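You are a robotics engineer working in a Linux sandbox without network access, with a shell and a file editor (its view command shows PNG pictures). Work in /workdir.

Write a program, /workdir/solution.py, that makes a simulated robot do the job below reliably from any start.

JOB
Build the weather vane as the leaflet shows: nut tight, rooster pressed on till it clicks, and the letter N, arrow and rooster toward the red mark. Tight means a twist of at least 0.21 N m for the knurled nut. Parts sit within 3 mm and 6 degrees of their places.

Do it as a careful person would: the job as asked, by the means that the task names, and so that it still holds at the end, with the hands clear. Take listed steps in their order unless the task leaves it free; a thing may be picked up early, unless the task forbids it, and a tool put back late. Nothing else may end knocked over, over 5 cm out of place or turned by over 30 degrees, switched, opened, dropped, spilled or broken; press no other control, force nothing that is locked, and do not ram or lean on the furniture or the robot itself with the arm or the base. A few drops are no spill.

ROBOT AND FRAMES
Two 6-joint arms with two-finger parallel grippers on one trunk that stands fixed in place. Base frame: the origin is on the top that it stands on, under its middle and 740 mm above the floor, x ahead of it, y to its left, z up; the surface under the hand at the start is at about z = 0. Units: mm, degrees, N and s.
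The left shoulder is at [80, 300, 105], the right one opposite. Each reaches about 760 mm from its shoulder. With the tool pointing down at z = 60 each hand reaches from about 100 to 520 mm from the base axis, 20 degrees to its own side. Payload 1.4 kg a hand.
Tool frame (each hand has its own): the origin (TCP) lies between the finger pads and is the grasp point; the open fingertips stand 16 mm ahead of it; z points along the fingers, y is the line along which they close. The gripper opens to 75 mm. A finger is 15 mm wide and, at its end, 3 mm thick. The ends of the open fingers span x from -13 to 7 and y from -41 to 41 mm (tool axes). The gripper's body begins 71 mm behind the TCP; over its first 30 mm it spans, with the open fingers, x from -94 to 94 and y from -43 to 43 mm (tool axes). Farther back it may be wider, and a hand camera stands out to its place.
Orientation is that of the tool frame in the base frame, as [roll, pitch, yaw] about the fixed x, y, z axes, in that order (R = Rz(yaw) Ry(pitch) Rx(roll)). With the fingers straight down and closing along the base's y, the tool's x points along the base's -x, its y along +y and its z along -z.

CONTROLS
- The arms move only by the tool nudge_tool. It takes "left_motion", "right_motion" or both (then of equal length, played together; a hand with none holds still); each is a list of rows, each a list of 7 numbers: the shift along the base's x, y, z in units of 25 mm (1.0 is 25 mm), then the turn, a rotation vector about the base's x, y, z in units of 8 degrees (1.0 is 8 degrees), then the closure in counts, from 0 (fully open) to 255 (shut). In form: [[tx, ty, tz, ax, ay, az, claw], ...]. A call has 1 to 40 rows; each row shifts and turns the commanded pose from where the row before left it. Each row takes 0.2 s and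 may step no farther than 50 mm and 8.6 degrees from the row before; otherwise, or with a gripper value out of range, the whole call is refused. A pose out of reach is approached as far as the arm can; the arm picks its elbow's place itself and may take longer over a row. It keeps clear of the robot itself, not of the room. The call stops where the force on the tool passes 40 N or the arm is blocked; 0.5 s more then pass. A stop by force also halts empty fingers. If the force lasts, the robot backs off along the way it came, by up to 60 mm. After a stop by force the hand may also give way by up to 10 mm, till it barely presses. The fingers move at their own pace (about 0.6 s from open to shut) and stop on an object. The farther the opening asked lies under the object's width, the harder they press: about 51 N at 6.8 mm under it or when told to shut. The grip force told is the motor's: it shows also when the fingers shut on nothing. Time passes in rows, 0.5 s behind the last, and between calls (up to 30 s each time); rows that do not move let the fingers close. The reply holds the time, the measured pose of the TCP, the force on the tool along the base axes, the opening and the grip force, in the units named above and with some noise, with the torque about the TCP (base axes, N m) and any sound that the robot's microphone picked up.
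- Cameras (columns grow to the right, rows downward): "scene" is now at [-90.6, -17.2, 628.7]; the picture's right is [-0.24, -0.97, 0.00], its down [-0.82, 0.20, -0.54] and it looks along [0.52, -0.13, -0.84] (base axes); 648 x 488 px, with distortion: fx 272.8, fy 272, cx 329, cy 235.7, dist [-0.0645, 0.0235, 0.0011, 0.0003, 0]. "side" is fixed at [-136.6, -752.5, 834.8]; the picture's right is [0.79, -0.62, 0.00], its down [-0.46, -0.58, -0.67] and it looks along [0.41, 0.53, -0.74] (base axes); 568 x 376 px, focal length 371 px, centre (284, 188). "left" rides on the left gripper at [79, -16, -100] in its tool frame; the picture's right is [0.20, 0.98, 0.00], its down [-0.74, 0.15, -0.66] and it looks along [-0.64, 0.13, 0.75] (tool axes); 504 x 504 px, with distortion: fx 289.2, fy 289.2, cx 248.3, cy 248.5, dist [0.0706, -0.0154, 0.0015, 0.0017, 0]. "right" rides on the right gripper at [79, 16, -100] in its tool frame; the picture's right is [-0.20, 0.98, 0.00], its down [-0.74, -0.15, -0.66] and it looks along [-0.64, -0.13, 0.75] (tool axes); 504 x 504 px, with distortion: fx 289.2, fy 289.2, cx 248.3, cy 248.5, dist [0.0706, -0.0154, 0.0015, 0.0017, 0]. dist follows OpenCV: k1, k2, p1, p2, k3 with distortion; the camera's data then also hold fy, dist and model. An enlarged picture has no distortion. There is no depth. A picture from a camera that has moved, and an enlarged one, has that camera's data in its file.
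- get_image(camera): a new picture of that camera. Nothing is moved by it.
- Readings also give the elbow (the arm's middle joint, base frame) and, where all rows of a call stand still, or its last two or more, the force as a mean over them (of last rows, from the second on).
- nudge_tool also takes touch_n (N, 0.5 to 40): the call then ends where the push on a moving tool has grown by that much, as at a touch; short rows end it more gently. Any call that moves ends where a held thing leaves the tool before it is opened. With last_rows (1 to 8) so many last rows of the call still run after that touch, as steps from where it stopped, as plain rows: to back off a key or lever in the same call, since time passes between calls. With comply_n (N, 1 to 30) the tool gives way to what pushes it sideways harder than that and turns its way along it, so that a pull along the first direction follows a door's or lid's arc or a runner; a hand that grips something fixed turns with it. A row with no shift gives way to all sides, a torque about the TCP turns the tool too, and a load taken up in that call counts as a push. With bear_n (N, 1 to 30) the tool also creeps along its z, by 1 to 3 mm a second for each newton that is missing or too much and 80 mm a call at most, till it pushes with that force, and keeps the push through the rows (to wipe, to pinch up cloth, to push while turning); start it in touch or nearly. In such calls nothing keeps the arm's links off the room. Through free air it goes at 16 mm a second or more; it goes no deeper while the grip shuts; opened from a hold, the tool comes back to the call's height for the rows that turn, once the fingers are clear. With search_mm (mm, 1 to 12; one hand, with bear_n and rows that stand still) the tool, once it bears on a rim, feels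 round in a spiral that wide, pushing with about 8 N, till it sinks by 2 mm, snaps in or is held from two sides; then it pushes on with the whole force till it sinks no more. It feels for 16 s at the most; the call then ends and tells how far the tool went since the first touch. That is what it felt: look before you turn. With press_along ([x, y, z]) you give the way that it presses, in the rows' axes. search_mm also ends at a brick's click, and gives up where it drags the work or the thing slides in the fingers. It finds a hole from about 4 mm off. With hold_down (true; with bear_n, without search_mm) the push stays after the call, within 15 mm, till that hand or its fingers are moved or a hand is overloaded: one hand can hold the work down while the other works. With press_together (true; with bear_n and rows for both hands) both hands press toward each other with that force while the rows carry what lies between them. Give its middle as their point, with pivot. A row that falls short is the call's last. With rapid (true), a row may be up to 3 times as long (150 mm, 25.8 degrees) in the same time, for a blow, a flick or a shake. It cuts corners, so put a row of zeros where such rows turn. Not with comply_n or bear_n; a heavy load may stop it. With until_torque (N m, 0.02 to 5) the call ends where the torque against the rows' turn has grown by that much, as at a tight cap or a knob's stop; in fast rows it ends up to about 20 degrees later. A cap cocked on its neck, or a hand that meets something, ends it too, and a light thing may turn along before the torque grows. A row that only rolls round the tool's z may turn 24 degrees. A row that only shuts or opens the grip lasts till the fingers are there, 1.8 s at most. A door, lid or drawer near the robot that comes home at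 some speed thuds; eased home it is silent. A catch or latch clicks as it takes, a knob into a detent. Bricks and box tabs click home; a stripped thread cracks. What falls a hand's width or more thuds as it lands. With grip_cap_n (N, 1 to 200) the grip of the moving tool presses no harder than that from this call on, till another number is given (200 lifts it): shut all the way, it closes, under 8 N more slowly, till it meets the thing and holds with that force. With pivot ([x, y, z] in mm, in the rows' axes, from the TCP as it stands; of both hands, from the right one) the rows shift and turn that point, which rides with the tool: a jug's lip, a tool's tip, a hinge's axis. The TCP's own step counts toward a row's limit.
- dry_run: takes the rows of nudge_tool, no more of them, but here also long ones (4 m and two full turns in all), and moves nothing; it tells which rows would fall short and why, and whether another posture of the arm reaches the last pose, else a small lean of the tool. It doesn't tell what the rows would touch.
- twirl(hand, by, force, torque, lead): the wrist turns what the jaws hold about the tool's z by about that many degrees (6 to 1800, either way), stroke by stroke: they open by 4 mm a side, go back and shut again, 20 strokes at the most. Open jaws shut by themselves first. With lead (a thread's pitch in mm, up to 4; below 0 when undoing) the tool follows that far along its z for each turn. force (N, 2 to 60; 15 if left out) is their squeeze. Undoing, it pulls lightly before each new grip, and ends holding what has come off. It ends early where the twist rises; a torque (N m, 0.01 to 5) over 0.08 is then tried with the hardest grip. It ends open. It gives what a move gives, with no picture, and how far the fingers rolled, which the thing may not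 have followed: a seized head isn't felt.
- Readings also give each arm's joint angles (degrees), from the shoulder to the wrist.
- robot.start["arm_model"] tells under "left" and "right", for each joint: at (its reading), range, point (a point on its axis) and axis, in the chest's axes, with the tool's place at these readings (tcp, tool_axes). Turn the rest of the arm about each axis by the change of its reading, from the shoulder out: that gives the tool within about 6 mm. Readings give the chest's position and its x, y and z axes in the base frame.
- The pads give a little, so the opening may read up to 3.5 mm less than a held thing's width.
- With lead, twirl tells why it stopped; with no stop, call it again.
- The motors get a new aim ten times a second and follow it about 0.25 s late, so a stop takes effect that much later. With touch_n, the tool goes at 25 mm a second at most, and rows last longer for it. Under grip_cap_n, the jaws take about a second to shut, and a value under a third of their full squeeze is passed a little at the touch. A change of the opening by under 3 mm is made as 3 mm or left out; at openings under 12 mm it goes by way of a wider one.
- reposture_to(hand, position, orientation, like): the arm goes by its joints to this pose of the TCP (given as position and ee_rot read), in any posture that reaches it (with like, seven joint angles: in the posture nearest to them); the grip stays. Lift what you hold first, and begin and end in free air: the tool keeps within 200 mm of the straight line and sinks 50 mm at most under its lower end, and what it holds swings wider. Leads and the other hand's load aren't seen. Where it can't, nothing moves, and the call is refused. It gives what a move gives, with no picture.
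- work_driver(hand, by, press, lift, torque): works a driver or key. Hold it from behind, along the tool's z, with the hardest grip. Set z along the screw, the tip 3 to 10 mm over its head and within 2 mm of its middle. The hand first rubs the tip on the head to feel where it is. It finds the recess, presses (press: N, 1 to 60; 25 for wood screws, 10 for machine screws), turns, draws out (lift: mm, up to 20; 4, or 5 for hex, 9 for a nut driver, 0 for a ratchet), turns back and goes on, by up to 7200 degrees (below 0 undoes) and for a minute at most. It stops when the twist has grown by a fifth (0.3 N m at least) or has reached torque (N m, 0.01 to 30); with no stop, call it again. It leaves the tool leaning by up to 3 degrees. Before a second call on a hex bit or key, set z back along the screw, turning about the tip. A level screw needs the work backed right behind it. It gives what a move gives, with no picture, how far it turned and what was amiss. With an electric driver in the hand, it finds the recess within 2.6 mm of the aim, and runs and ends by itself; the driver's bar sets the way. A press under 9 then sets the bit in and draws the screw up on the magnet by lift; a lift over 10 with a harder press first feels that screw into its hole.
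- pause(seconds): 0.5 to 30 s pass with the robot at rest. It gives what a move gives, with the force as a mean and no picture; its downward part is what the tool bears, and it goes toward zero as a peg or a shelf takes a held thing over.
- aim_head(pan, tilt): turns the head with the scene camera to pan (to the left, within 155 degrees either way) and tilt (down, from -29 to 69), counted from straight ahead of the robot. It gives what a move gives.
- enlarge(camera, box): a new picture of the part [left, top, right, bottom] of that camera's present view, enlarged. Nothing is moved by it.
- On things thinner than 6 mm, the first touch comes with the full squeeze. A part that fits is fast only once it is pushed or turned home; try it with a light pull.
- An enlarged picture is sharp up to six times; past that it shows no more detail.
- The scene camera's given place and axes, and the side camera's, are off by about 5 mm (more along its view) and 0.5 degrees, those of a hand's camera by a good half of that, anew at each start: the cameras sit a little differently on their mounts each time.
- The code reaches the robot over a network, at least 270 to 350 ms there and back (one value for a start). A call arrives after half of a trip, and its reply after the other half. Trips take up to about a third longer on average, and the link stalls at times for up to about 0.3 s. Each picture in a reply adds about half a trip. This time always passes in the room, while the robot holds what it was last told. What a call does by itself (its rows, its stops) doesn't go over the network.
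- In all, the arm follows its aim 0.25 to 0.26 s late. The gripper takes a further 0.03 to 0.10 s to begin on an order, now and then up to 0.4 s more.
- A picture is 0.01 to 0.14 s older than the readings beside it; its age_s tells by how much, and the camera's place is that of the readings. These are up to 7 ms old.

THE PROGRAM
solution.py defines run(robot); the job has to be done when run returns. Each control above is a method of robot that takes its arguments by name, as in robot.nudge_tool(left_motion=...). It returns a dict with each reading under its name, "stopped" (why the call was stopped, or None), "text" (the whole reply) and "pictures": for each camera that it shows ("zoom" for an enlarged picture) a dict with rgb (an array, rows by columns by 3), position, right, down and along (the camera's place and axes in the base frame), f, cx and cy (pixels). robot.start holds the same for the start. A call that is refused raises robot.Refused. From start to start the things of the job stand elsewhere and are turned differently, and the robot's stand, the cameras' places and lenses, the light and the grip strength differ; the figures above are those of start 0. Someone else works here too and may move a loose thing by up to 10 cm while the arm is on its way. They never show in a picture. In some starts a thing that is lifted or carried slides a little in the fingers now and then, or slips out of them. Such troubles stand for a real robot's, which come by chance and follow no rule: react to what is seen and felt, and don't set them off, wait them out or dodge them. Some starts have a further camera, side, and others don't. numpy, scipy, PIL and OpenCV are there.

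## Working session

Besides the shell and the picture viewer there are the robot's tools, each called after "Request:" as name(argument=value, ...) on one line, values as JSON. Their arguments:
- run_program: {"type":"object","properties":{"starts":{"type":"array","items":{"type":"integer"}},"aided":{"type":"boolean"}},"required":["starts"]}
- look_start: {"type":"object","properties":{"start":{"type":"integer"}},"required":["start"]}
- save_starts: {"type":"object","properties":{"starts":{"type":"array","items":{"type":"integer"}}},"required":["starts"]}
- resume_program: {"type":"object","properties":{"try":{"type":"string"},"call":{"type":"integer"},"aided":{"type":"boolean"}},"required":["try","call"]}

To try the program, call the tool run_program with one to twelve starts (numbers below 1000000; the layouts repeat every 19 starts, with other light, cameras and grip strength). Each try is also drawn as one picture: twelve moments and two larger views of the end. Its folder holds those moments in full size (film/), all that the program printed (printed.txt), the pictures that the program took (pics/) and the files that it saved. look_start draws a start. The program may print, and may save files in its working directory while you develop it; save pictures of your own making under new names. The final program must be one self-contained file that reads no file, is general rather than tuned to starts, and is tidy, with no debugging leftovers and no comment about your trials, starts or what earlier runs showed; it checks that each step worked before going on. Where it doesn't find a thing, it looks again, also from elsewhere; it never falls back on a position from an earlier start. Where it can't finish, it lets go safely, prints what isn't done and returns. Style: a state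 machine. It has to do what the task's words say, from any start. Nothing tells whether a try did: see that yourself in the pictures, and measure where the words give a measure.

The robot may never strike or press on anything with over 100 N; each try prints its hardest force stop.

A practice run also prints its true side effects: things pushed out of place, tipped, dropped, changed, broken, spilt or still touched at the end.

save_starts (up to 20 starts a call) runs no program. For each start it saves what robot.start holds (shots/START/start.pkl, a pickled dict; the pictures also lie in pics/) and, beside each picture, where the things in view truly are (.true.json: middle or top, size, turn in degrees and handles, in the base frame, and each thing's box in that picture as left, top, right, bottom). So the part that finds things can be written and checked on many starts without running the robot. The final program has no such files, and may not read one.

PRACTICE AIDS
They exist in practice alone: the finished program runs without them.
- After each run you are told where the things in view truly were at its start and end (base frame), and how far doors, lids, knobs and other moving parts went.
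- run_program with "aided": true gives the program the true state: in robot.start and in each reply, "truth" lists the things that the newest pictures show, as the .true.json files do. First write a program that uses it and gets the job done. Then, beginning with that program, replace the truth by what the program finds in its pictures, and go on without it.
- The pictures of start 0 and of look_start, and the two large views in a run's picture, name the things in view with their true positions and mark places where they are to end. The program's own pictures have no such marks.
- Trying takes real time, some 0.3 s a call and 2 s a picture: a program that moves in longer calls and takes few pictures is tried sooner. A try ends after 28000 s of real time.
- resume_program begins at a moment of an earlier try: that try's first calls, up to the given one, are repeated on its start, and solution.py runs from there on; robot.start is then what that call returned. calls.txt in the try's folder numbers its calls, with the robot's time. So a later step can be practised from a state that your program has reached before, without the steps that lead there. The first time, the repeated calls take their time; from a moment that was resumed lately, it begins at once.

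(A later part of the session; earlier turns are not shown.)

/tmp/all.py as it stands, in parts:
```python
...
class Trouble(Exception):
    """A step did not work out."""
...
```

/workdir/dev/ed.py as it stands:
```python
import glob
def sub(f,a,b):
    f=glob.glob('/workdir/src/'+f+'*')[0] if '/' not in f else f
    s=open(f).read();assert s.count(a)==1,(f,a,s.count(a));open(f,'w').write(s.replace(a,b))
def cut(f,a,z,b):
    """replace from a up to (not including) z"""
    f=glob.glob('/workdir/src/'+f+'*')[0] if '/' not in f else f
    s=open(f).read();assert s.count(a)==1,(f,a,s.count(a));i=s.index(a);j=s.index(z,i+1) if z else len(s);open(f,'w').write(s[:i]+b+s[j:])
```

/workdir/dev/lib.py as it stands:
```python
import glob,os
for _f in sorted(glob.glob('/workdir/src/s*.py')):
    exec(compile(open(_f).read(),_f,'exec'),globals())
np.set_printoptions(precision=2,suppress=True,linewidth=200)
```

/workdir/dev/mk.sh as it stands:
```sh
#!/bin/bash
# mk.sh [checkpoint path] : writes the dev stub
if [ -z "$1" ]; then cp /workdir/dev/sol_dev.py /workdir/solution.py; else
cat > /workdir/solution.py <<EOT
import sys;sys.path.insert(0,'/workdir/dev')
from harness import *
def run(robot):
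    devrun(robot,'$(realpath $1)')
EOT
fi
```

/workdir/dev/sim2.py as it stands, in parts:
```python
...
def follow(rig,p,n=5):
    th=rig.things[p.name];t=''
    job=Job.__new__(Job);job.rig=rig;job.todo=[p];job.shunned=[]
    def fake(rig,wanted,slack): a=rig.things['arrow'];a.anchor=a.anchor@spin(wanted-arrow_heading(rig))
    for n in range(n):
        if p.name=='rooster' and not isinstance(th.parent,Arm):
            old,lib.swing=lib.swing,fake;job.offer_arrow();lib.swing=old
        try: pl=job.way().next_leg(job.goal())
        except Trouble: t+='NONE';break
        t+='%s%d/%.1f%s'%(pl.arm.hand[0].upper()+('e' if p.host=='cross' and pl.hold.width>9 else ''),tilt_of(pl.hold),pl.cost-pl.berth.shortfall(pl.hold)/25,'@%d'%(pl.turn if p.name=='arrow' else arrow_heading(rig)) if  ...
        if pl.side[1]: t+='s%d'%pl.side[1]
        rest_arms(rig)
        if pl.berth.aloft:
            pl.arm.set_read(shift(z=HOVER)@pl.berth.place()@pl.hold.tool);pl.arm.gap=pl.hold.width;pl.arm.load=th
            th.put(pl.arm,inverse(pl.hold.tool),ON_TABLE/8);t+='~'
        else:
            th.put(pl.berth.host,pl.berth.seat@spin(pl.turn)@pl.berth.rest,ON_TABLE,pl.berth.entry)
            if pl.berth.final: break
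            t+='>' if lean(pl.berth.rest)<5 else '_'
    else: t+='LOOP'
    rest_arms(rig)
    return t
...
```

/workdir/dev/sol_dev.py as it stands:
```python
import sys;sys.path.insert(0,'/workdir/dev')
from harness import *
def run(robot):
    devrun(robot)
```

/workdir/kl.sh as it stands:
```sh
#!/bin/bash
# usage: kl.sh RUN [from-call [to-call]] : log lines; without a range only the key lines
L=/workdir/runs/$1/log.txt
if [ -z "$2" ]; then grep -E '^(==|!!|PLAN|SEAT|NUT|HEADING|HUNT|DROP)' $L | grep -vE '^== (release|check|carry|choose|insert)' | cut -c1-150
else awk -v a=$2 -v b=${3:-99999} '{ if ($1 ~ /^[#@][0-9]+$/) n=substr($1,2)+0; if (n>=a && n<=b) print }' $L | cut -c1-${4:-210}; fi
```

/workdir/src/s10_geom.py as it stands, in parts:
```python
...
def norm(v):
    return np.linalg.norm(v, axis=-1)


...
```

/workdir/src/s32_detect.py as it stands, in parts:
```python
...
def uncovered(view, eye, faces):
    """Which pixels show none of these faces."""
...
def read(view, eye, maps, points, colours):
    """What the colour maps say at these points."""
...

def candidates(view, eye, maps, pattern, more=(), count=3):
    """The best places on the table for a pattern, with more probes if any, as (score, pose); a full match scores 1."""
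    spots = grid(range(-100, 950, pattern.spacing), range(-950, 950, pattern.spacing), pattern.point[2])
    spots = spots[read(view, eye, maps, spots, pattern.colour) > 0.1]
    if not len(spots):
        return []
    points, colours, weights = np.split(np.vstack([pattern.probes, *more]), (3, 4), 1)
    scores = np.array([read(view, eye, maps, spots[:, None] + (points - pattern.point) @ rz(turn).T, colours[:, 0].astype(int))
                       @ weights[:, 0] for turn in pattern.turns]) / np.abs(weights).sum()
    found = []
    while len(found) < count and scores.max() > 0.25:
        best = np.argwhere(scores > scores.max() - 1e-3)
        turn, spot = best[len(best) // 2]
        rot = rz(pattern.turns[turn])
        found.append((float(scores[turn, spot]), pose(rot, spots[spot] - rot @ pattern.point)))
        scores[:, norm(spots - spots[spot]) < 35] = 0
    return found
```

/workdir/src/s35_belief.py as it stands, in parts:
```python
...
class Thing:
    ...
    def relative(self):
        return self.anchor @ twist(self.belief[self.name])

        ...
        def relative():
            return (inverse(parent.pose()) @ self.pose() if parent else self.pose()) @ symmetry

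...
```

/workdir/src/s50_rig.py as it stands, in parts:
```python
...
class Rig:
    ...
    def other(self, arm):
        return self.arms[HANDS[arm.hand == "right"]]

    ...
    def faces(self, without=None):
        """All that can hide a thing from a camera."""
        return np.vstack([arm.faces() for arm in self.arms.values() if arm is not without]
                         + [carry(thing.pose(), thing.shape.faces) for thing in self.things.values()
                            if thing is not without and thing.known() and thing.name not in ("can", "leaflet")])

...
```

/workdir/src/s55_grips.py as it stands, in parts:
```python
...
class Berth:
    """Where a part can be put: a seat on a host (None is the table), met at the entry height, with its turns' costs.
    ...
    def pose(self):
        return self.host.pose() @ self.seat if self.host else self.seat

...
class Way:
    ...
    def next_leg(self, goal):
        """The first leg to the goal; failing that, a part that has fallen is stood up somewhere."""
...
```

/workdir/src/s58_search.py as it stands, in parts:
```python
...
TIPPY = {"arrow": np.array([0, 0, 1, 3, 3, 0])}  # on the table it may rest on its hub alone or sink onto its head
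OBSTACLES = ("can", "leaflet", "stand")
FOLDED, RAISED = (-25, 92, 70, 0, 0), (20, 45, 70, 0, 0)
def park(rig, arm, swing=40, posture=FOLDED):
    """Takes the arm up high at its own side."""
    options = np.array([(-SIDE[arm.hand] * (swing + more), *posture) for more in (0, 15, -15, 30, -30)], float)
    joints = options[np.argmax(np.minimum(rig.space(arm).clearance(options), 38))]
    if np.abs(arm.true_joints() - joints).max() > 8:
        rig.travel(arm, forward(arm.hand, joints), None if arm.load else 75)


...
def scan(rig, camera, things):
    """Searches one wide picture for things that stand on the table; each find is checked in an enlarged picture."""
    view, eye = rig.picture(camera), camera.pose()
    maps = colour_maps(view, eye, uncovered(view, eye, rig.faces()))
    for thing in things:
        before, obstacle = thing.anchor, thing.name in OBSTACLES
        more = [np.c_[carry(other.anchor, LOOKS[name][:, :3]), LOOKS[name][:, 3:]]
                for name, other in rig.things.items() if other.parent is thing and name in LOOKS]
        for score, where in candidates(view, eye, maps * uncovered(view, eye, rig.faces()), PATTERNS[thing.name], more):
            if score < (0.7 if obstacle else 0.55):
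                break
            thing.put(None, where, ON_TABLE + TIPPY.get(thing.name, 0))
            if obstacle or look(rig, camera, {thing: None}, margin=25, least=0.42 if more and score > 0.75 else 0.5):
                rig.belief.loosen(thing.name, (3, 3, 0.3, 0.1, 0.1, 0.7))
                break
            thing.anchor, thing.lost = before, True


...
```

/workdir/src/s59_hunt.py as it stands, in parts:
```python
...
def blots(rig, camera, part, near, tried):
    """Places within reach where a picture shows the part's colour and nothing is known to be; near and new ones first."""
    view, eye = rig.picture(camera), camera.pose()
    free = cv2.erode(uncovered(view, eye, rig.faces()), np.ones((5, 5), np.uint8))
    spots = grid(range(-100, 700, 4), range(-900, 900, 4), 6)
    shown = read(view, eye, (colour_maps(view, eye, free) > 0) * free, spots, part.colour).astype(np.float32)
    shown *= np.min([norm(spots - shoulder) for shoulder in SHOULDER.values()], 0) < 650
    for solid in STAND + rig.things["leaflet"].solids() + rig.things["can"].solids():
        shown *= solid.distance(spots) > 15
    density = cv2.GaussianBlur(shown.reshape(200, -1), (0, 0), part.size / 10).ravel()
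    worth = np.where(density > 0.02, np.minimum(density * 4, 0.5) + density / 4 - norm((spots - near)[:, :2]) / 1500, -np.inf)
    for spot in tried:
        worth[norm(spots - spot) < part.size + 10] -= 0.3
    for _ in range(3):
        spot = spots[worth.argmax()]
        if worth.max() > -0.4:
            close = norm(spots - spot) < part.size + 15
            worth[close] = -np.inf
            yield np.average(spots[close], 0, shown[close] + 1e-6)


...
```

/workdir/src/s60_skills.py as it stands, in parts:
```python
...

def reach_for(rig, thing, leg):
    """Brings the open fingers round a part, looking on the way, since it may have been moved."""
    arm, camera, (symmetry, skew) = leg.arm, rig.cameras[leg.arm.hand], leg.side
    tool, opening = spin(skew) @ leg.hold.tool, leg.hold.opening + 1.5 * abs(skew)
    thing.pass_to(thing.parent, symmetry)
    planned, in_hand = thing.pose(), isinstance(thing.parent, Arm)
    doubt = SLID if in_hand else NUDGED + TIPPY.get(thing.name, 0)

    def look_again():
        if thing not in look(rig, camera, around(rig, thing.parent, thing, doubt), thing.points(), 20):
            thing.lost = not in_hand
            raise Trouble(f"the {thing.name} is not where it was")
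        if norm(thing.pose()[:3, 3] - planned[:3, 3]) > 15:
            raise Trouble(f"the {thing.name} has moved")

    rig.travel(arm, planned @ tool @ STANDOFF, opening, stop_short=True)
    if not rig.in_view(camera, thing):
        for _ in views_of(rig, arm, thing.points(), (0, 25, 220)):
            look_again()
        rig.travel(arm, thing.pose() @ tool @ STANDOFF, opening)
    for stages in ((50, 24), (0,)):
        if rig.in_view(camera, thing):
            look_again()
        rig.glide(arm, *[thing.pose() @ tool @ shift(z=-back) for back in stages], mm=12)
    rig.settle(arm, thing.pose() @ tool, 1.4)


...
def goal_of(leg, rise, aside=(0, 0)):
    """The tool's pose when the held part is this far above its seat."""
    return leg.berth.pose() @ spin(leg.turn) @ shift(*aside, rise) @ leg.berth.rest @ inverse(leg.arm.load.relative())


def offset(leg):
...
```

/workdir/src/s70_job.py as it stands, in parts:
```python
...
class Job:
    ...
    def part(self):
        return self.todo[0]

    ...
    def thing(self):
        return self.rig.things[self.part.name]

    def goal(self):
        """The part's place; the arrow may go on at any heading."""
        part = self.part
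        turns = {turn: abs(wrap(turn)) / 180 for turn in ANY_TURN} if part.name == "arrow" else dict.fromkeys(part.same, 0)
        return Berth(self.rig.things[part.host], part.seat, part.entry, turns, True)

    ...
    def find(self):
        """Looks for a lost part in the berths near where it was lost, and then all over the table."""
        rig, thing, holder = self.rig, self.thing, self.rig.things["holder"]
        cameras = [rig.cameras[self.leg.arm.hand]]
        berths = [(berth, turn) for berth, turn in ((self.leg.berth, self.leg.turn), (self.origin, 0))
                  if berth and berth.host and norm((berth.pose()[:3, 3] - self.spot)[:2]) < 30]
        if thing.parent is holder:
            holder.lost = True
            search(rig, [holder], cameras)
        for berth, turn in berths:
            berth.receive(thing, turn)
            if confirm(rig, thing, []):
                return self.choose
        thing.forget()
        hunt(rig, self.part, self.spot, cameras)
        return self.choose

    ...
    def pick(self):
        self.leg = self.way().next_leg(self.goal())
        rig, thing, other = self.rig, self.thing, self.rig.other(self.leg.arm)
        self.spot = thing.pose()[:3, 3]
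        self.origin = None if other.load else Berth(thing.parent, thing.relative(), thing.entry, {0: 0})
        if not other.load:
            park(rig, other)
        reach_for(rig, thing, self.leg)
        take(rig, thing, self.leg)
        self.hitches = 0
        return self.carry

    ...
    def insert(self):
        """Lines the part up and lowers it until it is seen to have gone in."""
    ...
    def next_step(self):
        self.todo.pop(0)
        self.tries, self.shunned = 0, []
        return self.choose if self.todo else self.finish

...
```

View /workdir/v/a.png

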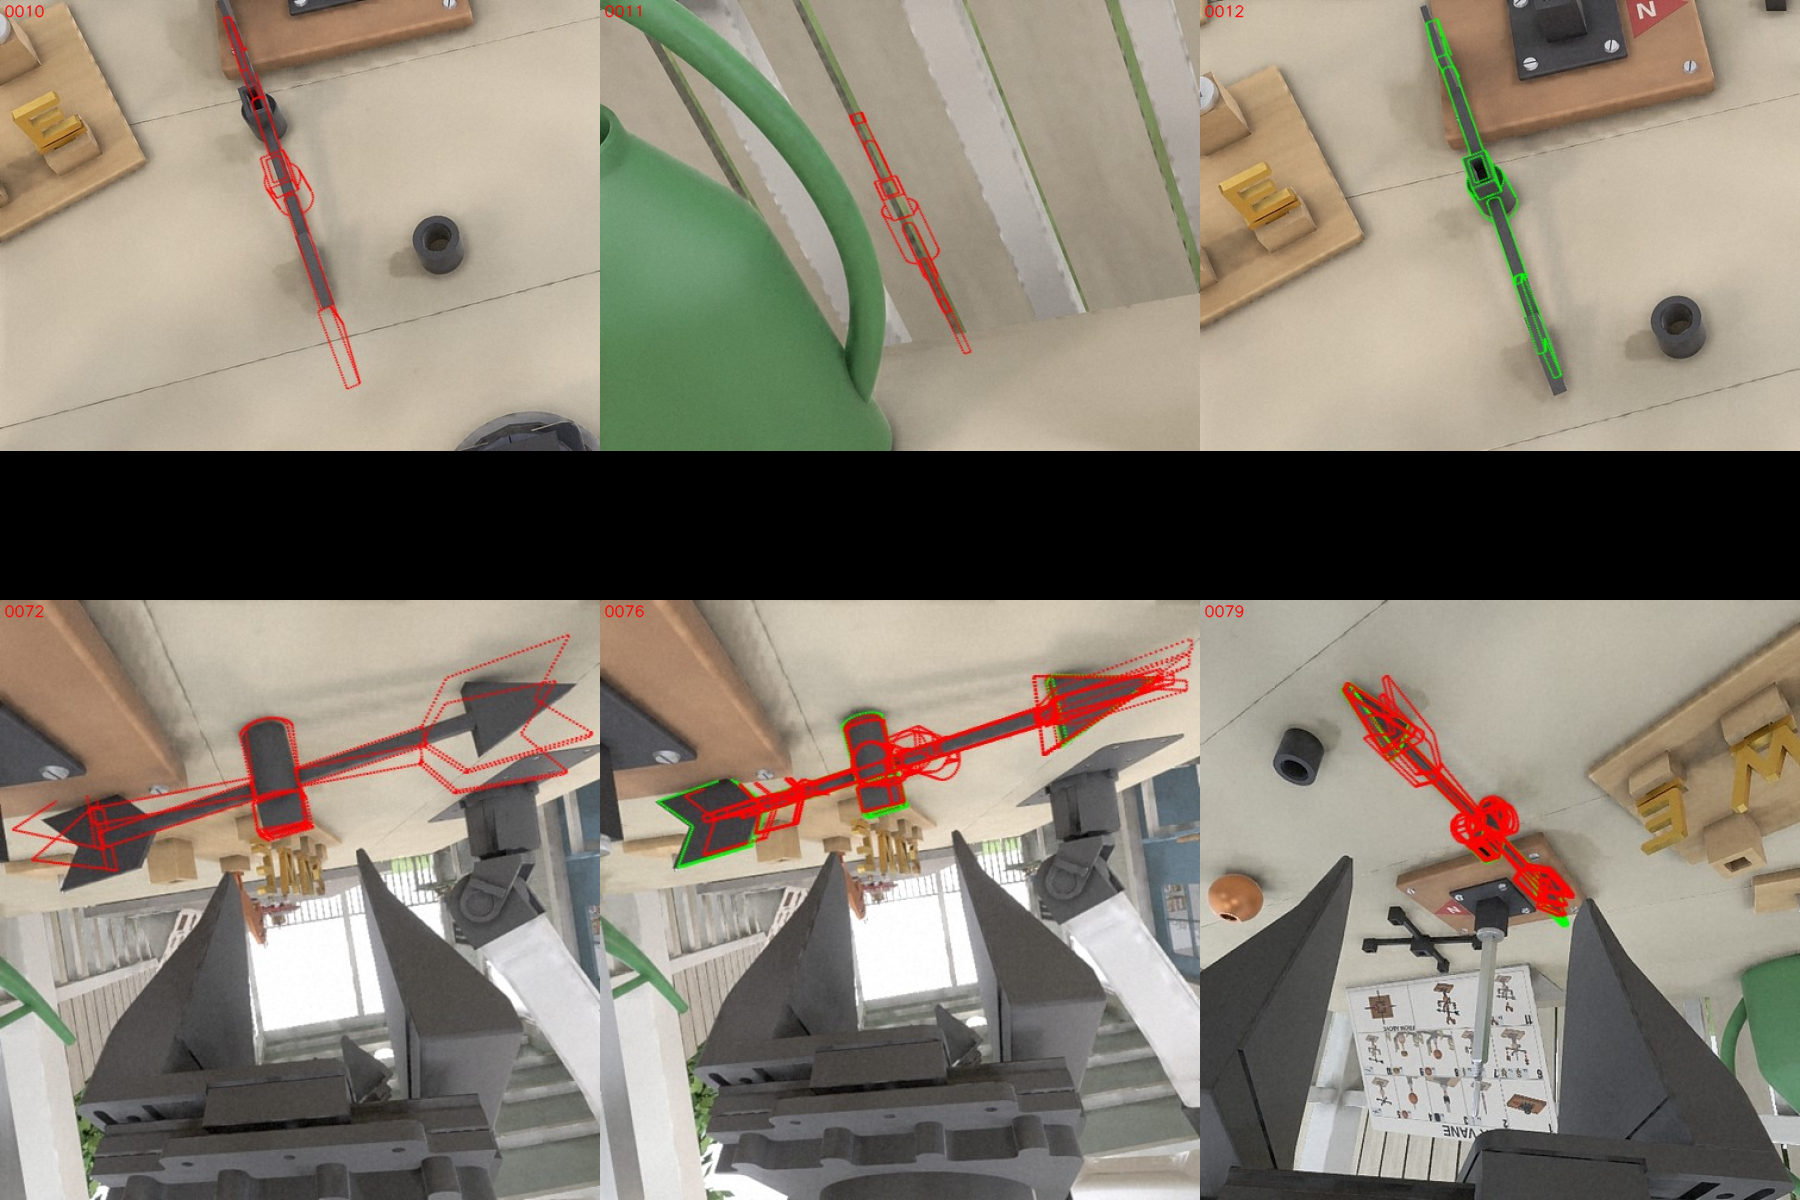

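```bash
cd /workdir/dev && cat > /tmp/e.py <<'EOF'
import sys;sys.path.insert(0,'/workdir/dev')
from ed import *
sub('s32','''def candidates(view, eye, maps, pattern, more=(), count=3):''','''def shoulder_distance(spots):
    return np.min([norm(spots - shoulder) for shoulder in SHOULDER.values()], 0)


def candidates(view, eye, maps, pattern, reach, more=(), count=3):''')
sub('s32','''    spots = spots[read(view, eye, maps, spots, pattern.colour) > 0.1]
''','''    spots = spots[(read(view, eye, maps, spots, pattern.colour) > 0.1) & (shoulder_distance(spots) < reach)]
''')
sub('s58','''        for score, where in candidates(view, eye, maps * uncovered(view, eye, rig.faces()), PATTERNS[thing.name], more):
''','''        free = maps * uncovered(view, eye, rig.faces())
        for score, where in candidates(view, eye, free, PATTERNS[thing.name], np.inf if obstacle else REACH, more):
''')
sub('s58','''OBSTACLES = ''','''REACH = 680  # from a shoulder
OBSTACLES = ''')
sub('s59','np.min([norm(spots - shoulder) for shoulder in SHOULDER.values()], 0) < 650','shoulder_distance(spots) < REACH')
cut('s70','        self.leg = self.way().next_leg(self.goal())','        reach_for(rig','''        rig, thing = self.rig, self.thing
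        self.spot, in_hand = thing.pose()[:3, 3], isinstance(thing.parent, Arm)
        self.origin = None if in_hand else Berth(thing.parent, thing.relative(), thing.entry, {0: 0})
        if not (leg := self.way().next_leg(self.goal())):
            thing.lost = not in_hand
            raise Trouble(f"no hand can bring the {thing.name} to its place")
        self.leg = leg
        if not in_hand:
            park(rig, rig.other(leg.arm))
''')
sub('s55','''                return leg
        raise Trouble(f"no hand can bring the {self.part.name} to its place")
''','''                return leg
        return None
''')
sub('s70','''        cameras = [rig.cameras[self.leg.arm.hand]]
        berths = [(berth, turn) for berth, turn in ((self.leg.berth, self.leg.turn), (self.origin, 0))
''','''        leg = self.leg or Leg()
        cameras = [rig.cameras[leg.arm.hand]] if leg.arm else []
        berths = [(berth, turn) for berth, turn in ((leg.berth, leg.turn), (self.origin, 0))
''')
sub('s70','''        self.tries, self.shunned = 0, []
        return self.choose if''','''        self.tries, self.shunned, self.leg = 0, [], None
        return self.choose if''')
sub('/workdir/dev/sim2.py',"""        try: pl=job.way().next_leg(job.goal())
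        except Trouble: t+='NONE';break
""","""        pl=job.way().next_leg(job.goal())
        if not pl: t+='NONE';break
""")
EOF
python3 /tmp/e.py; grep -n 'candidates(' *.py | head; ./mk.sh; python3 sim2.py 3 | cut -c1-200
```

```text
c3.py:8:        c=candidates(v,v.given,maps,p,2)
d1.py:11:        c=candidates(v,v.given,maps,p);tp=rig.things[n].pose()
3 mas:R64/0.2 sle:R38/1.4 lar:R50/1.6 cro:R38/0.4 S:L48/0.6 N:Re36/1.5 W:R32/0.5 E:R24/1.4 sma:R34/0.0 nut:R34/0.1 arr:R38/1.0@270 roo:R48/0.7@-105 22.2s
```

Request:
run_program(starts=[41,26])

```text
start 41: the program ran to its end; ended at 319 s after 128 calls; force stops 0; side effects: none; picture: runs/028_start41/film.png
truly, at the start (base frame, mm): vane mast middle [279.0, 31.0, 115.0], turned -41.0 degrees; spacer sleeve middle [210.0, -169.0, 13.0], turned -178.0 degrees; large copper ball middle [688.0, -493.0, 25.0], turned -100.0 degrees; compass cross middle [571.0, -286.0, 12.0], turned 120.0 degrees; north letter middle [137.0, 35.0, 41.0], turned -41.0 degrees; east letter middle [228.0, -43.0, 41.0], turned -41.0 degrees; south letter middle [92.0, 74.0, 41.0], turned -41.0 degrees; west letter middle [182.0, -4.0, 41.0], turned -41.0 degrees; small copper ball middle [304.0, -348.0, 16.0], turned -85.0 degrees; vane arrow middle [457.0, 29.0, 23.0], turned -145.0 degrees; knurled nut middle [393.0, -574.0, 7.0], turned 8.0 degrees; copper rooster middle [174.0, 122.0, 70.0], turned -41.0 degrees; porch watering can middle [382.0, 382.0, 151.0], turned -40.0 degrees; arrow stand middle [304.0, 120.0, 16.0], turned -45.0 degrees; letter holder middle [189.0, 49.0, 22.0], turned -41.0 degrees; weather vane leaflet middle [828.0, -169.0, 133.0], turned -38.0 degrees
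truly, at the end (base frame, mm): 
pick: something is in the way of the right hand
pick: something is in the way of the right hand
carry: the sleeve slipped out of the fingers
pick: something is in the way of the right hand
Not done: sleeve, large ball, cross, S, N, W, E, small ball, nut, arrow, rooster
calls 128 real 268

start 26: the program ran to its end; ended at 541 s after 306 calls; force stops 11, the hardest at 65 N; side effects: none; picture: runs/028_start26/film.png
truly, at the start (base frame, mm): vane mast middle [268.0, 372.0, 115.0], turned -101.0 degrees; spacer sleeve middle [247.0, 175.0, 13.0], turned 52.0 degrees; large copper ball middle [140.0, 139.0, 25.0], turned -111.0 degrees; compass cross middle [361.0, -42.0, 12.0], turned -90.0 degrees; north letter middle [200.0, 497.0, 41.0], turned -101.0 degrees; east letter middle [178.0, 379.0, 41.0], turned -101.0 degrees; south letter middle [211.0, 556.0, 41.0], turned -101.0 degrees; west letter middle [189.0, 438.0, 41.0], turned -101.0 degrees; small copper ball middle [241.0, 97.0, 16.0], turned 46.0 degrees; vane arrow middle [490.0, 387.0, 23.0], turned -80.0 degrees; knurled nut middle [191.0, -235.0, 7.0], turned 118.0 degrees; copper rooster middle [294.0, 509.0, 70.0], turned -101.0 degrees; letter holder middle [239.0, 459.0, 22.0], turned -101.0 degrees; weather vane leaflet middle [606.0, -110.0, 133.0], turned -93.0 degrees; arrow stand middle [424.0, 503.0, 16.0], turned -71.0 degrees
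truly, at the end (base frame, mm): vane mast middle [268.0, 372.0, 115.0], turned -101.0 degrees; spacer sleeve middle [247.0, 175.0, 13.0], turned 52.0 degrees; large copper ball middle [140.0, 139.0, 25.0], turned -111.0 degrees; compass cross middle [361.0, -42.0, 12.0], turned -90.0 degrees; north letter middle [200.0, 497.0, 41.0], turned -101.0 degrees; east letter middle [178.0, 379.0, 41.0], turned -101.0 degrees; south letter middle [211.0, 556.0, 41.0], turned -101.0 degrees; west letter middle [189.0, 438.0, 41.0], turned -101.0 degrees; small copper ball middle [241.0, 97.0, 16.0], turned 46.0 degrees; vane arrow middle [490.0, 387.0, 23.0], turned -80.0 degrees; knurled nut middle [191.0, -235.0, 7.0], turned 118.0 degrees; copper rooster middle [294.0, 509.0, 70.0], turned -101.0 degrees; letter holder middle [239.0, 459.0, 22.0], turned -101.0 degrees; arrow stand middle [424.0, 503.0, 16.0], turned -71.0 degrees
survey: the right arm stopped in row 6 (right hand): the force on the tool passed its limit at 65 N (the readings are from after the stop); the commanded pose is now the measured one
survey: the right arm stopped in row 5 (right hand): the force on the tool passed its limit at 40 N (the readings are from after the stop); the commanded pose is now the measured one
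survey: the right arm stopped in row 5 (right hand): the force on the tool passed its limit at 40 N (the readings are from after the stop); the commanded pose is now the measured one
survey: the right arm stopped in row 6 (right hand): the force on the tool passed its limit at 45 N (the readings are from after the stop); the commanded pose is now the measured one
survey: the right arm stopped in row 6 (right hand): the force on the tool passed its limit at 65 N (the readings are from after the stop); the commanded pose is now the measured one
survey: the right arm stopped in row 5 (right hand): the force on the tool passed its limit at 40 N (the readings are from after the stop); the commanded pose is now the measured one
survey: the right arm stopped in row 6 (right hand): the force on the tool passed its limit at 55 N (the readings are from after the stop); the commanded pose is now the measured one
survey: the right arm stopped in row 6 (right hand): the force on the tool passed its limit at 59 N (the readings are from after the stop); the commanded pose is now the measured one
survey: the right arm stopped in row 5 (right hand): the force on the tool passed its limit at 40 N (the readings are from after the stop); the commanded pose is now the measured one
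survey: the right arm stopped in row 5 (right hand): the force on the tool passed its limit at 40 N (the readings are from after the stop); the commanded pose is now the measured one
survey: the right arm stopped in row 6 (right hand): the force on the tool passed its limit at 65 N (the readings are from after the stop); the commanded pose is now the measured one
Not done: mast, sleeve, large ball, cross, S, N, W, E, small ball, nut, arrow, rooster
calls 306 real 307
```

```bash
cd /workdir && ./kl.sh 028_start26 1 40 190 | grep -v '^ @' | head -40; ./kl.sh 028_start41; ./kl.sh 028_start41 66 130 170 | head -90
```

```text
#1 t3.1 r n12 d[-20. 0. 139.1 -0.1 -34.9 -0. ] c0 -> p[377.8, -298.3, 269.4] F[3.0, -0.7, 2.9] M[-0.03, 0.05, 0.0] gap75.0/0 
#2 t5.1 l n12 d[-20. -0. 137.9 -0.4 -35.3 -0.2] c0 -> p[151.1, 538.9, 195.3] F[0.5, 0.0, -1.3] M[0.01, 0.04, 0.04] gap75.0/0 left hand out of reach, approached as far as the arm can: row 6 (
== survey mast call 2 t5 real2
#3 t7.8 r n9 d[-132.2 -157.4 20.4 -2.7 -7.6 -40. ] c0 -> p[245.5, -455.2, 290.4] F[-0.4, 0.6, -1.8] M[-0.01, -0.02, -0.01] gap75.0/0 
#4 t10.7 l n10 d[ 94.4 -83.4 94.1 13.3 -30.3 37. ] c0 -> p[245.7, 455.7, 288.1] F[-0.3, 0.4, 0.6] M[0.04, 0.03, 0.01] gap75.0/0 
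#18 t28.3 r n10 d[244.7 39.8 19.4 -0.8 -1.5 25.2] c0 -> p[490.3, -415.7, 310.7] F[3.0, -1.5, 3.7] M[0.01, 0.02, 0.0] gap75.0/0 
#19 t31.2 l n10 d[244.8 -40.2 21.7 1.1 -1.8 -24.8] c0 -> p[490.8, 417.3, 309.3] F[-3.3, -1.4, -4.4] M[0.01, -0.06, 0.01] gap75.0/0 
#26 t43.1 r n15 d[-409.2 -125.5 -20.8 1.3 1.1 -70.3] c0 -> p[82.1, -541.6, 289.5] F[0.4, -0.9, 0.9] M[0.0, 0.01, -0.05] gap75.0/0 
#27 t47.0 l n15 d[-409.8 123.9 -19.9 -1.6 1.5 69.6] c0 -> p[80.9, 538.6, 290.3] F[1.1, -0.3, 1.7] M[0.0, -0.01, 0.03] gap75.0/0 
#34 t57.3 r n7 d[ 44.7 -67.1 -91.1 28.1 3.4 5. ] c0 -> p[100.6, -581.7, 237.6] F[-0.5, 2.9, 3.5] M[-0.03, 0.27, -0.08] gap74.9/0 stops so far: 1, the hardest at 65 N | stopped in row 6 (righ
!! TROUBLE survey mast call 34 Trouble('the right arm stopped in row 6 (right hand): the force on the tool passed its limit at 65 N (the readings are from after the stop); the commanded pose
== recover mast call 34 t57 real38
#35 t58.4 r n1 d[0. 0. 0. 0. 0. 0.] c0 -> p[100.8, -581.7, 238.0] F[0.12, 3.63, 1.74] M[-0.06, 0.18, -0.08] gap75.0/0 stops so far: 1, the hardest at 65 N
#36 t59.6 l n2 d[-0.2 -2.7 0.6 0. 0.1 0. ] c0 -> p[80.9, 536.9, 291.6] F[0.7, -0.1, -1.7] M[0.03, 0.0, -0.02] gap75.0/0 stops so far: 1, the hardest at 65 N
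== survey mast call 36 t60 real39
#37 t62.5 r n10 d[144.7 126.1 51.5 -17.6 -13.1 43. ] c0 -> p[250.3, -459.4, 288.6] F[-0.1, -1.1, 0.7] M[0.01, -0.02, -0.03] gap75.0/0 stops so far: 1, the hardest at 65 N
#38 t65.2 l n9 d[164.6 -81.3 -2.2 -0.2 -0. -45. ] c0 -> p[245.1, 452.7, 288.5] F[0.4, 0.6, 0.5] M[-0.02, -0.02, -0.03] gap75.0/0 stops so far: 1, the hardest at 65 N
== wake mast call 0 t0 real0
== survey mast call 2 t6 real3
== pick mast call 40 t76 real52
PLAN mast right tilt 64 w 12 cost 0.2 turn 90 skew 0 -> base final [ 415. -157. 56.]
PLAN mast right tilt 65 w 12 cost 0.1 turn 90 skew None -> base final [ 414. -157. 55.]
SEAT mast [-0.25 0.09 -0.2 -0.32 0.23 1.07]
== pick sleeve call 68 t133 real98
PLAN sleeve right tilt 42 w 28 cost 3.9 turn 60 skew 0 -> mast final [ 414. -157. 60.]
!! TROUBLE pick sleeve call 76 Trouble('something is in the way of the right hand')
== recover sleeve call 76 t169 real130
== pick sleeve call 78 t172 real131
PLAN sleeve right tilt 42 w 28 cost 4.9 turn 60 skew 0 -> mast final [ 414. -157. 60.]
!! TROUBLE pick sleeve call 85 Trouble('something is in the way of the right hand')
== recover sleeve call 85 t198 real158
== pick sleeve call 87 t202 real160
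PLAN sleeve right tilt 26 w 28 cost 5.5 turn 60 skew 0 -> mast final [ 414. -157. 60.]
PLAN sleeve right tilt 26 w 28 cost 5.4 turn 60 skew None -> mast final [ 414. -157. 60.]
!! TROUBLE carry sleeve call 98 Trouble('the sleeve slipped out of the fingers')
== recover sleeve call 98 t237 real199
== find sleeve call 100 t239 real200
HUNT lay right call 102 [377. -61. 6.] 0.49 [402. -83. 15.] up [ 0. 1. -0.04] yaw -138
HUNT lay right call 103 [369. -70. 6.] 0.45 [384. -65. 14.] up [0.05 1. 0.05] yaw 42
HUNT lay right call 104 [ 644. -503. 6.] 0.37 [ 694. -536. 11.] up [-0. 1. -0.01] yaw 58
HUNT lay right call 105 [ 243. -158. 154.] 0.27 [ 230. -115. 15.] up [-0. 1. 0.01] yaw 43
HUNT lay scene call 109 [ 124. -170. 6.] 0.96 [ 122. -168. -1.] up [-0.01 0.01 1. ] yaw 0
HUNT lay left call 112 [ 122. -168. 11.] 0.98 [ 121. -162. 1.] up [-0.01 0.01 1. ] yaw -0
HUNT sure True [ 120.6 -162.9 0. ] up [-0.01 0.01 1. ] low -0.1
== pick sleeve call 116 t266 real222
PLAN sleeve right tilt 42 w 28 cost 6.4 turn 60 skew 0 -> mast final [ 414. -157. 60.]
!! TROUBLE pick sleeve call 123 Trouble('something is in the way of the right hand')
== recover sleeve call 123 t305 real262
== give_up sleeve call 126 t309 real264
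== finish sleeve call 126 t309 real264
#66 t130.7 r n1 d[0. 0. 0. 0. 0. 0.] c175 -> p[417.0, -144.7, 135.2] F[-1.41, -0.11, -1.24] M[-0.02, 0.09, -0.06] gap23.5/0 
#67 t132.7 r n6 d[-22.8 -22.6 14.9 -0.2 -0. -0. ] c175 -> p[396.1, -167.1, 154.1] F[1.5, 1.4, -1.1] M[0.0, -0.04, -0.03] gap23.5/0 
== check mast call 67 t133 real97
 @68 base found 0.76 n452 off[-0.1 -0.2 0.9 -0.1 -0.1 0. ] sd[0.1 0.6 1.2 0.2 0.2 0.2] cpu0.0
 @68 mast found 0.65 n461 off[ 0.1 0.2 -1.4 0. 1.1 -0.5] sd[0.5 0.8 1.3 1.3 2.5 1.2] cpu0.1
 @68 mast found 0.65 n461 off[ 0.1 0.2 -1.7 0.3 1.2 -0.4] sd[1.3 4. 1.7 3.3 5.5 3.3] cpu0.1
SEAT mast [-0.25 0.09 -0.2 -0.32 0.23 1.07]
== choose mast call 68 t133 real98
== choose sleeve call 68 t133 real98
== pick sleeve call 68 t133 real98
#69 t158.0 l n40 d[-220.9 558.5 138.7 -44.7 15.4 127.3] c0 -> p[133.8, 523.6, 279.5] F[-0.7, 0.4, 1.7] M[0.02, 0.05, -0.01] gap75.0/0 
PLAN sleeve right tilt 42 w 28 cost 3.9 turn 60 skew 0 -> mast final [ 414. -157. 60.]
#70 t159.6 r n3 d[-13.8 -13.7 8.6 -0.2 0. -0. ] c175 -> p[381.8, -180.8, 162.9] F[-0.8, 0.8, -1.9] M[0.03, -0.06, -0.08] gap23.5/0 
#71 t162.6 r n11 d[-249.9 2. -1.9 -14.4 26.2 -24.7] c78 -> p[130.7, -178.2, 160.6] F[-1.0, -0.5, 0.6] M[-0.01, 0.03, -0.05] gap51.5/0 
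 @72 sleeve found 0.98 n238 off[ 1.2 -0.1 -1.8 -0.1 -0.3 -0.5] sd[4.1 2.3 4.1 0.8 3.8 0.7] cpu0.1
#73 t166.4 r n13 d[ 56.4 16.3 -115.3 -0.6 -1.6 -0.4] c78 -> p[181.4, -163.2, 52.0] F[-1.1, -0.4, 6.6] M[-0.21, 0.79, 0.09] gap51.5/0 right hand out of reach, approached a
 @74 sleeve found 0.99 n236 off[-2.1 -0.5 -1.2 0.2 0.8 -0.3] sd[1.8 1.5 2. 0.6 3.8 0.6] cpu0.1
#75 t168.1 r n5 d[ 21.3 3.3 -24.7 -0.1 -0.2 0.4] c78 -> p[181.4, -163.3, 51.9] F[-0.4, 1.2, 7.4] M[-0.18, 0.84, 0.12] gap51.5/0 right hand out of reach, approached as far
#76 t169.1 r n5 d[ 21.3 3.3 -23.4 -0.1 -0.2 0.3] c78 -> p[181.4, -163.3, 51.9] F[0.0, -1.6, 5.9] M[-0.22, 0.85, 0.09] gap51.5/0 right hand out of reach, approached as far
!! TROUBLE pick sleeve call 76 Trouble('something is in the way of the right hand')
== recover sleeve call 76 t169 real130
#77 t171.2 r n6 d[-21.3 -3.3 23.4 0.1 0.2 -0.3] c78 -> p[161.3, -166.3, 74.0] F[1.4, -0.7, -0.7] M[0.01, 0.03, 0.06] gap51.5/0 
#78 t172.2 l n1 d[ 0.2 -0.1 -1. -0.5 -0.3 -0.5] c0 -> p[134.0, 523.6, 279.2] F[0.6, -0.2, 0.3] M[-0.03, -0.05, -0.06] gap75.0/0 
== choose sleeve call 78 t172 real131
== pick sleeve call 78 t172 real131
PLAN sleeve right tilt 42 w 28 cost 4.9 turn 60 skew 0 -> mast final [ 414. -157. 60.]
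#79 t190.4 r n7 d[-34.1 -8.2 83.2 0.1 0.9 0. ] c78 -> p[127.7, -174.3, 157.0] F[0.3, -0.2, -1.2] M[-0.03, 0.05, 0.0] gap51.5/0 
#80 t191.5 r n1 d[ 1.8 -4.3 4.1 -0.1 0.3 1. ] c78 -> p[130.2, -178.4, 161.6] F[-0.6, 0.0, -0.7] M[0.05, -0.02, 0.0] gap51.5/0 
 @81 sleeve found 0.99 n238 off[ 1.4 0.2 0.1 -0. -0. -0.1] sd[1.7 1.6 2. 0.6 3.2 0.5] cpu0.1
#82 t195.3 r n13 d[ 56.3 15.2 -116.3 -0.5 -0.9 0.7] c78 -> p[180.2, -166.6, 51.7] F[-0.2, 0.3, -0.2] M[0.03, 0.01, 0.01] gap51.5/0 right hand out of reach, approached as 
 @83 sleeve found 0.98 n237 off[-0.3 0.1 -0.5 0. 0.2 0. ] sd[1.5 1.4 1.7 0.6 3.2 0.6] cpu0.1
#84 t197.1 r n5 d[ 22.3 7. -23.8 0.2 -0.9 -0. ] c78 -> p[180.3, -166.6, 51.8] F[-1.4, -0.8, -0.3] M[0.0, 0.01, -0.01] gap51.5/0 right hand out of reach, approached as far
#85 t198.2 r n5 d[ 22.3 7.3 -22.7 0.2 -0.8 -0.1] c78 -> p[180.3, -166.5, 51.8] F[-1.4, -1.0, -0.8] M[0.01, 0.0, 0.0] gap51.5/0 right hand out of reach, approached as far 
!! TROUBLE pick sleeve call 85 Trouble('something is in the way of the right hand')
== recover sleeve call 85 t198 real158
#86 t200.4 r n7 d[-22.3 -7.2 22.7 -0.2 0.8 0.1] c78 -> p[158.6, -173.5, 73.0] F[-0.3, 0.2, -0.7] M[0.03, -0.02, 0.0] gap51.5/0 
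#87 t201.5 l n1 d[0.1 0.1 0.1 0. 0. 0. ] c0 -> p[134.2, 524.1, 278.5] F[-0.1, 0.0, -0.2] M[0.03, -0.01, 0.0] gap75.0/0 
== choose sleeve call 87 t202 real160
== pick sleeve call 87 t202 real160
PLAN sleeve right tilt 26 w 28 cost 5.5 turn 60 skew 0 -> mast final [ 414. -157. 60.]
#88 t221.3 r n9 d[ 0.5 -1.3 125.7 -0. -0. -0. ] c78 -> p[159.6, -174.5, 198.9] F[-0.4, -0.3, -0.9] M[0.03, -0.02, 0.0] gap51.5/0 
#89 t223.2 r n5 d[ 15.4 7. -107.1 -4.4 13.8 0.1] c78 -> p[174.1, -167.0, 92.8] F[-0.9, -0.2, 1.6] M[-0.01, -0.01, -0.03] gap51.5/0 
 @90 sleeve found 0.98 n237 off[-0.1 -0.3 -0. 0. 0. 0.1] sd[1.1 1.1 1.5 0.4 3. 1.3] cpu0.1
#91 t226.0 r n7 d[ 21.6 4.7 -43.4 0. -0.3 0.2] c78 -> p[195.7, -163.6, 48.5] F[-0.8, -0.3, 0.3] M[-0.03, 0.01, -0.01] gap51.5/0 
 @92 sleeve found 0.98 n237 off[-0.2 -0.1 0.1 0. 0.1 -0. ] sd[0.8 0.8 1.2 0.4 3. 1.3] cpu0.0
#93 t228.5 r n5 d[ 10.5 3.4 -21.6 0. -0.2 0. ] c78 -> p[205.8, -160.2, 27.5] F[-0.5, 0.4, 0.3] M[-0.05, -0.01, -0.02] gap51.5/0 
#94 t230.2 r n1 d[0. 0. 0. 0. 0. 0.] c255 {'grip_cap_n': 200} -> p[206.0, -160.5, 27.5] F[-0.16, 0.85, 0.79] M[-0.01, 0.03, -0.01] gap26.3/52 
#95 t232.4 r n7 d[ 0.4 -0.2 16.3 0.4 -0.2 0.1] c255 -> p[206.3, -159.7, 42.7] F[0.5, 0.4, -1.0] M[0.02, -0.02, 0.0] gap26.3/51 
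== carry sleeve call 95 t232 real194
 @96 sleeve found 0.97 n170 off[-0.4 -0.8 0. -0.1 -0.1 -0.2] sd[0.8 0.7 1.1 1.5 0.8 0.8] cpu0.0
LOAD True [-0.38 -0.78 -0.71 0.03 -0.02 0.13]
PLAN sleeve right tilt 26 w 28 cost 5.4 turn 60 skew None -> mast final [ 414. -157. 60.]
#97 t235.1 r n6 d[-27.8 -7.7 56.6 0.2 0.2 0. ] c255 -> p[178.6, -167.5, 99.5] F[0.6, -0.6, -0.5] M[0.0, 0.03, 0.04] gap26.3/51 
#98 t236.9 r n16 d[237. 24. 172. -1.5 -0.6 0.2] c255 -> p[241.8, -145.7, 182.1] F[-1.1, -1.0, -2.6] M[-0.01, -0.06, -0.02] gap0.0/39 heard: thud | stopped in row 5 (right
!! TROUBLE carry sleeve call 98 Trouble('the sleeve slipped out of the fingers')
== recover sleeve call 98 t237 real199
#99 t237.9 r n1 d[0. 0. 0. 0. 0. 0.] c255 -> p[242.3, -145.6, 182.2] F[-0.58, -0.12, -1.1] M[0.0, -0.01, 0.03] gap0.0/39 
#100 t239.0 l n1 d[ 0.4 0.2 -0.9 -0.1 0. -0.1] c0 -> p[134.3, 523.8, 277.7] F[-0.8, -0.3, -2.9] M[0.03, 0.0, 0.01] gap75.0/0 
== choose sleeve call 100 t239 real200
== find sleeve call 100 t239 real200
 @102 sleeve found 0.23 n81 off[-0.3 0.4 -0.9 -0.1 5.5 -4.6] sd[3. 3.8 3.2 5. 4.2 4.8] cpu0.1
 @102 sleeve found 0.25 n80 off[-1.7 -2.2 -0.8 -0.6 6.4 -5. ] sd[3. 3.8 3.2 5. 4.2 4.8] cpu0.0
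 @102 sleeve found 0.49 n203 off[ 0.4 0.2 -0.9 -2. -7.8 1.6] sd[3. 3.8 3.2 5. 4.2 4.8] cpu0.0
 @102 sleeve found 0.48 n207 off[ 3. -0.2 3.8 0.6 -10. -0.9] sd[3. 3.8 3.2 5. 4.2 4.8] cpu0.0
 @102 sleeve found 0.20 n90 off[-1.1 -1.5 1.6 -0.1 -0.7 4.2] sd[3. 3.8 3.2 5. 4.2 4.8] cpu0.1
 @102 sleeve found 0.22 n165 off[-1.3 2.5 -0.7 10.4 -3.3 -3.6] sd[3. 3.8 3.2 5. 4.2 4.8] cpu0.1
 @102 sleeve found 0.26 n82 off[ 2.2 3.7 -0.1 0.2 11.5 -7.6] sd[3. 3.8 3.2 5. 4.2 4.8] cpu0.0
 @102 sleeve found 0.21 n160 off[-1.8 -4.3 1.5 12.8 -2.2 -5.2] sd[3. 3.8 3.2 5. 4.2 4.8] cpu0.0
 @102 sleeve found 0.19 n192 off[-0.9 0.5 -3. -1.4 1.2 -0.8] sd[3. 3.8 3.2 5. 4.2 4.8] cpu0.0
 @102 sleeve found 0.20 n210 off[ 2.1 -1.6 0.7 -7.7 -5.7 5.8] sd[3. 3.8 3.2 5. 4.2 4.8] cpu0.1
HUNT lay right call 102 [377. -61. 6.] 0.49 [402. -83. 15.] up [ 0. 1. -0.04] yaw -138
 @103 sleeve found 0.27 n82 off[-0. -1. 1.4 -0.6 6.1 -6. ] sd[3. 3.8 3.2 5. 4.2 4.8] cpu0.1
 @103 sleeve found 0.26 n81 off[-1.9 -3.5 0.9 -1.4 4.4 -5.6] sd[3. 3.8 3.2 5. 4.2 4.8] cpu0.0
 @103 sleeve found 0.45 n205 off[ 1.2 0. 1. -5.2 -7.4 3.2] sd[3. 3.8 3.2 5. 4.2 4.8] cpu0.0
 @103 sleeve found 0.45 n206 off[ 3. 0.6 1.1 -4.9 -8. 3.4] sd[3. 3.8 3.2 5. 4.2 4.8] cpu0.0
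 @103 sleeve found 0.23 n84 off[-1. -0.4 0.3 1.4 4.5 1.6] sd[3. 3.8 3.2 5. 4.2 4.8] cpu0.0
 @103 sleeve found 0.19 n163 off[-1.8 -0. 0.4 0.2 -0.1 0.1] sd[3. 3.8 3.2 5. 4.2 4.8] cpu0.0
 @103 sleeve found 0.24 n84 off[-0.1 -0.9 0.6 1.2 4.7 2. ] sd[3. 3.8 3.2 5. 4.2 4.8] cpu0.0
 @103 sleeve found 0.32 n152 off[ -2.1 2.4 -2.3 22. -7. -11.5] sd[3. 3.8 3.2 5. 4.2 4.8] cpu0.1
 @103 sleeve found 0.16 n177 off[ -2.8 -8.1 -1.1 -11.1 4. 6.1] sd[3. 3.8 3.2 5. 4.2 4.8] cpu0.1
 @103 sleeve found 0.21 n195 off[ 1. -0.3 3.7 -0.6 -5.4 -7.9] sd[3. 3.8 3.2 5. 4.2 4.8] cpu0.0
HUNT lay right call 103 [369. -70. 6.] 0.45 [384. -65. 14.] up [0.05 1. 0.05] yaw 42
 @104 sleeve found 0.45 n114 off[ 0.1 -1.1 -1.6 -1.5 0.3 -2.6] sd[3. 3.8 3.2 5. 4.2 4.8] cpu0.1
 @104 sleeve found 0.47 n116 off[-1.2 -2.5 0. -3.2 -1.1 -3. ] sd[3. 3.8 3.2 5. 4.2 4.8] cpu0.1
 @104 sleeve found 0.51 n113 off[-2.8 -3.8 -2.2 2.5 -3.6 3.7] sd[3. 3.8 3.2 5. 4.2 4.8] cpu0.1
 @104 sleeve found 0.54 n114 off[-0.8 -3.2 -1.3 -0. -5. 2.6] sd[3. 3.8 3.2 5. 4.2 4.8] cpu0.0
 @104 sleeve found 0.35 n66 off[ 1.5 -0.3 1.1 -9.3 16.9 2.5] sd[3. 3.8 3.2 5. 4.2 4.8] cpu0.0
 @104 sleeve found 0.16 n238 off[-0.1 -1.4 1.4 11.1 0. 8.2] sd[3. 3.8 3.2 5. 4.2 4.8] cpu0.1
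HUNT lay right call 104 [ 644. -503. 6.] 0.37 [ 694. -536. 11.] up [-0. 1. -0.01] yaw 58
 @105 sleeve found 0.03 n134 off[ 2.3 2. 0.2 0. 2.9 -6.6] sd[3. 3.8 3.2 5. 4.2 4.8] cpu0.1
```

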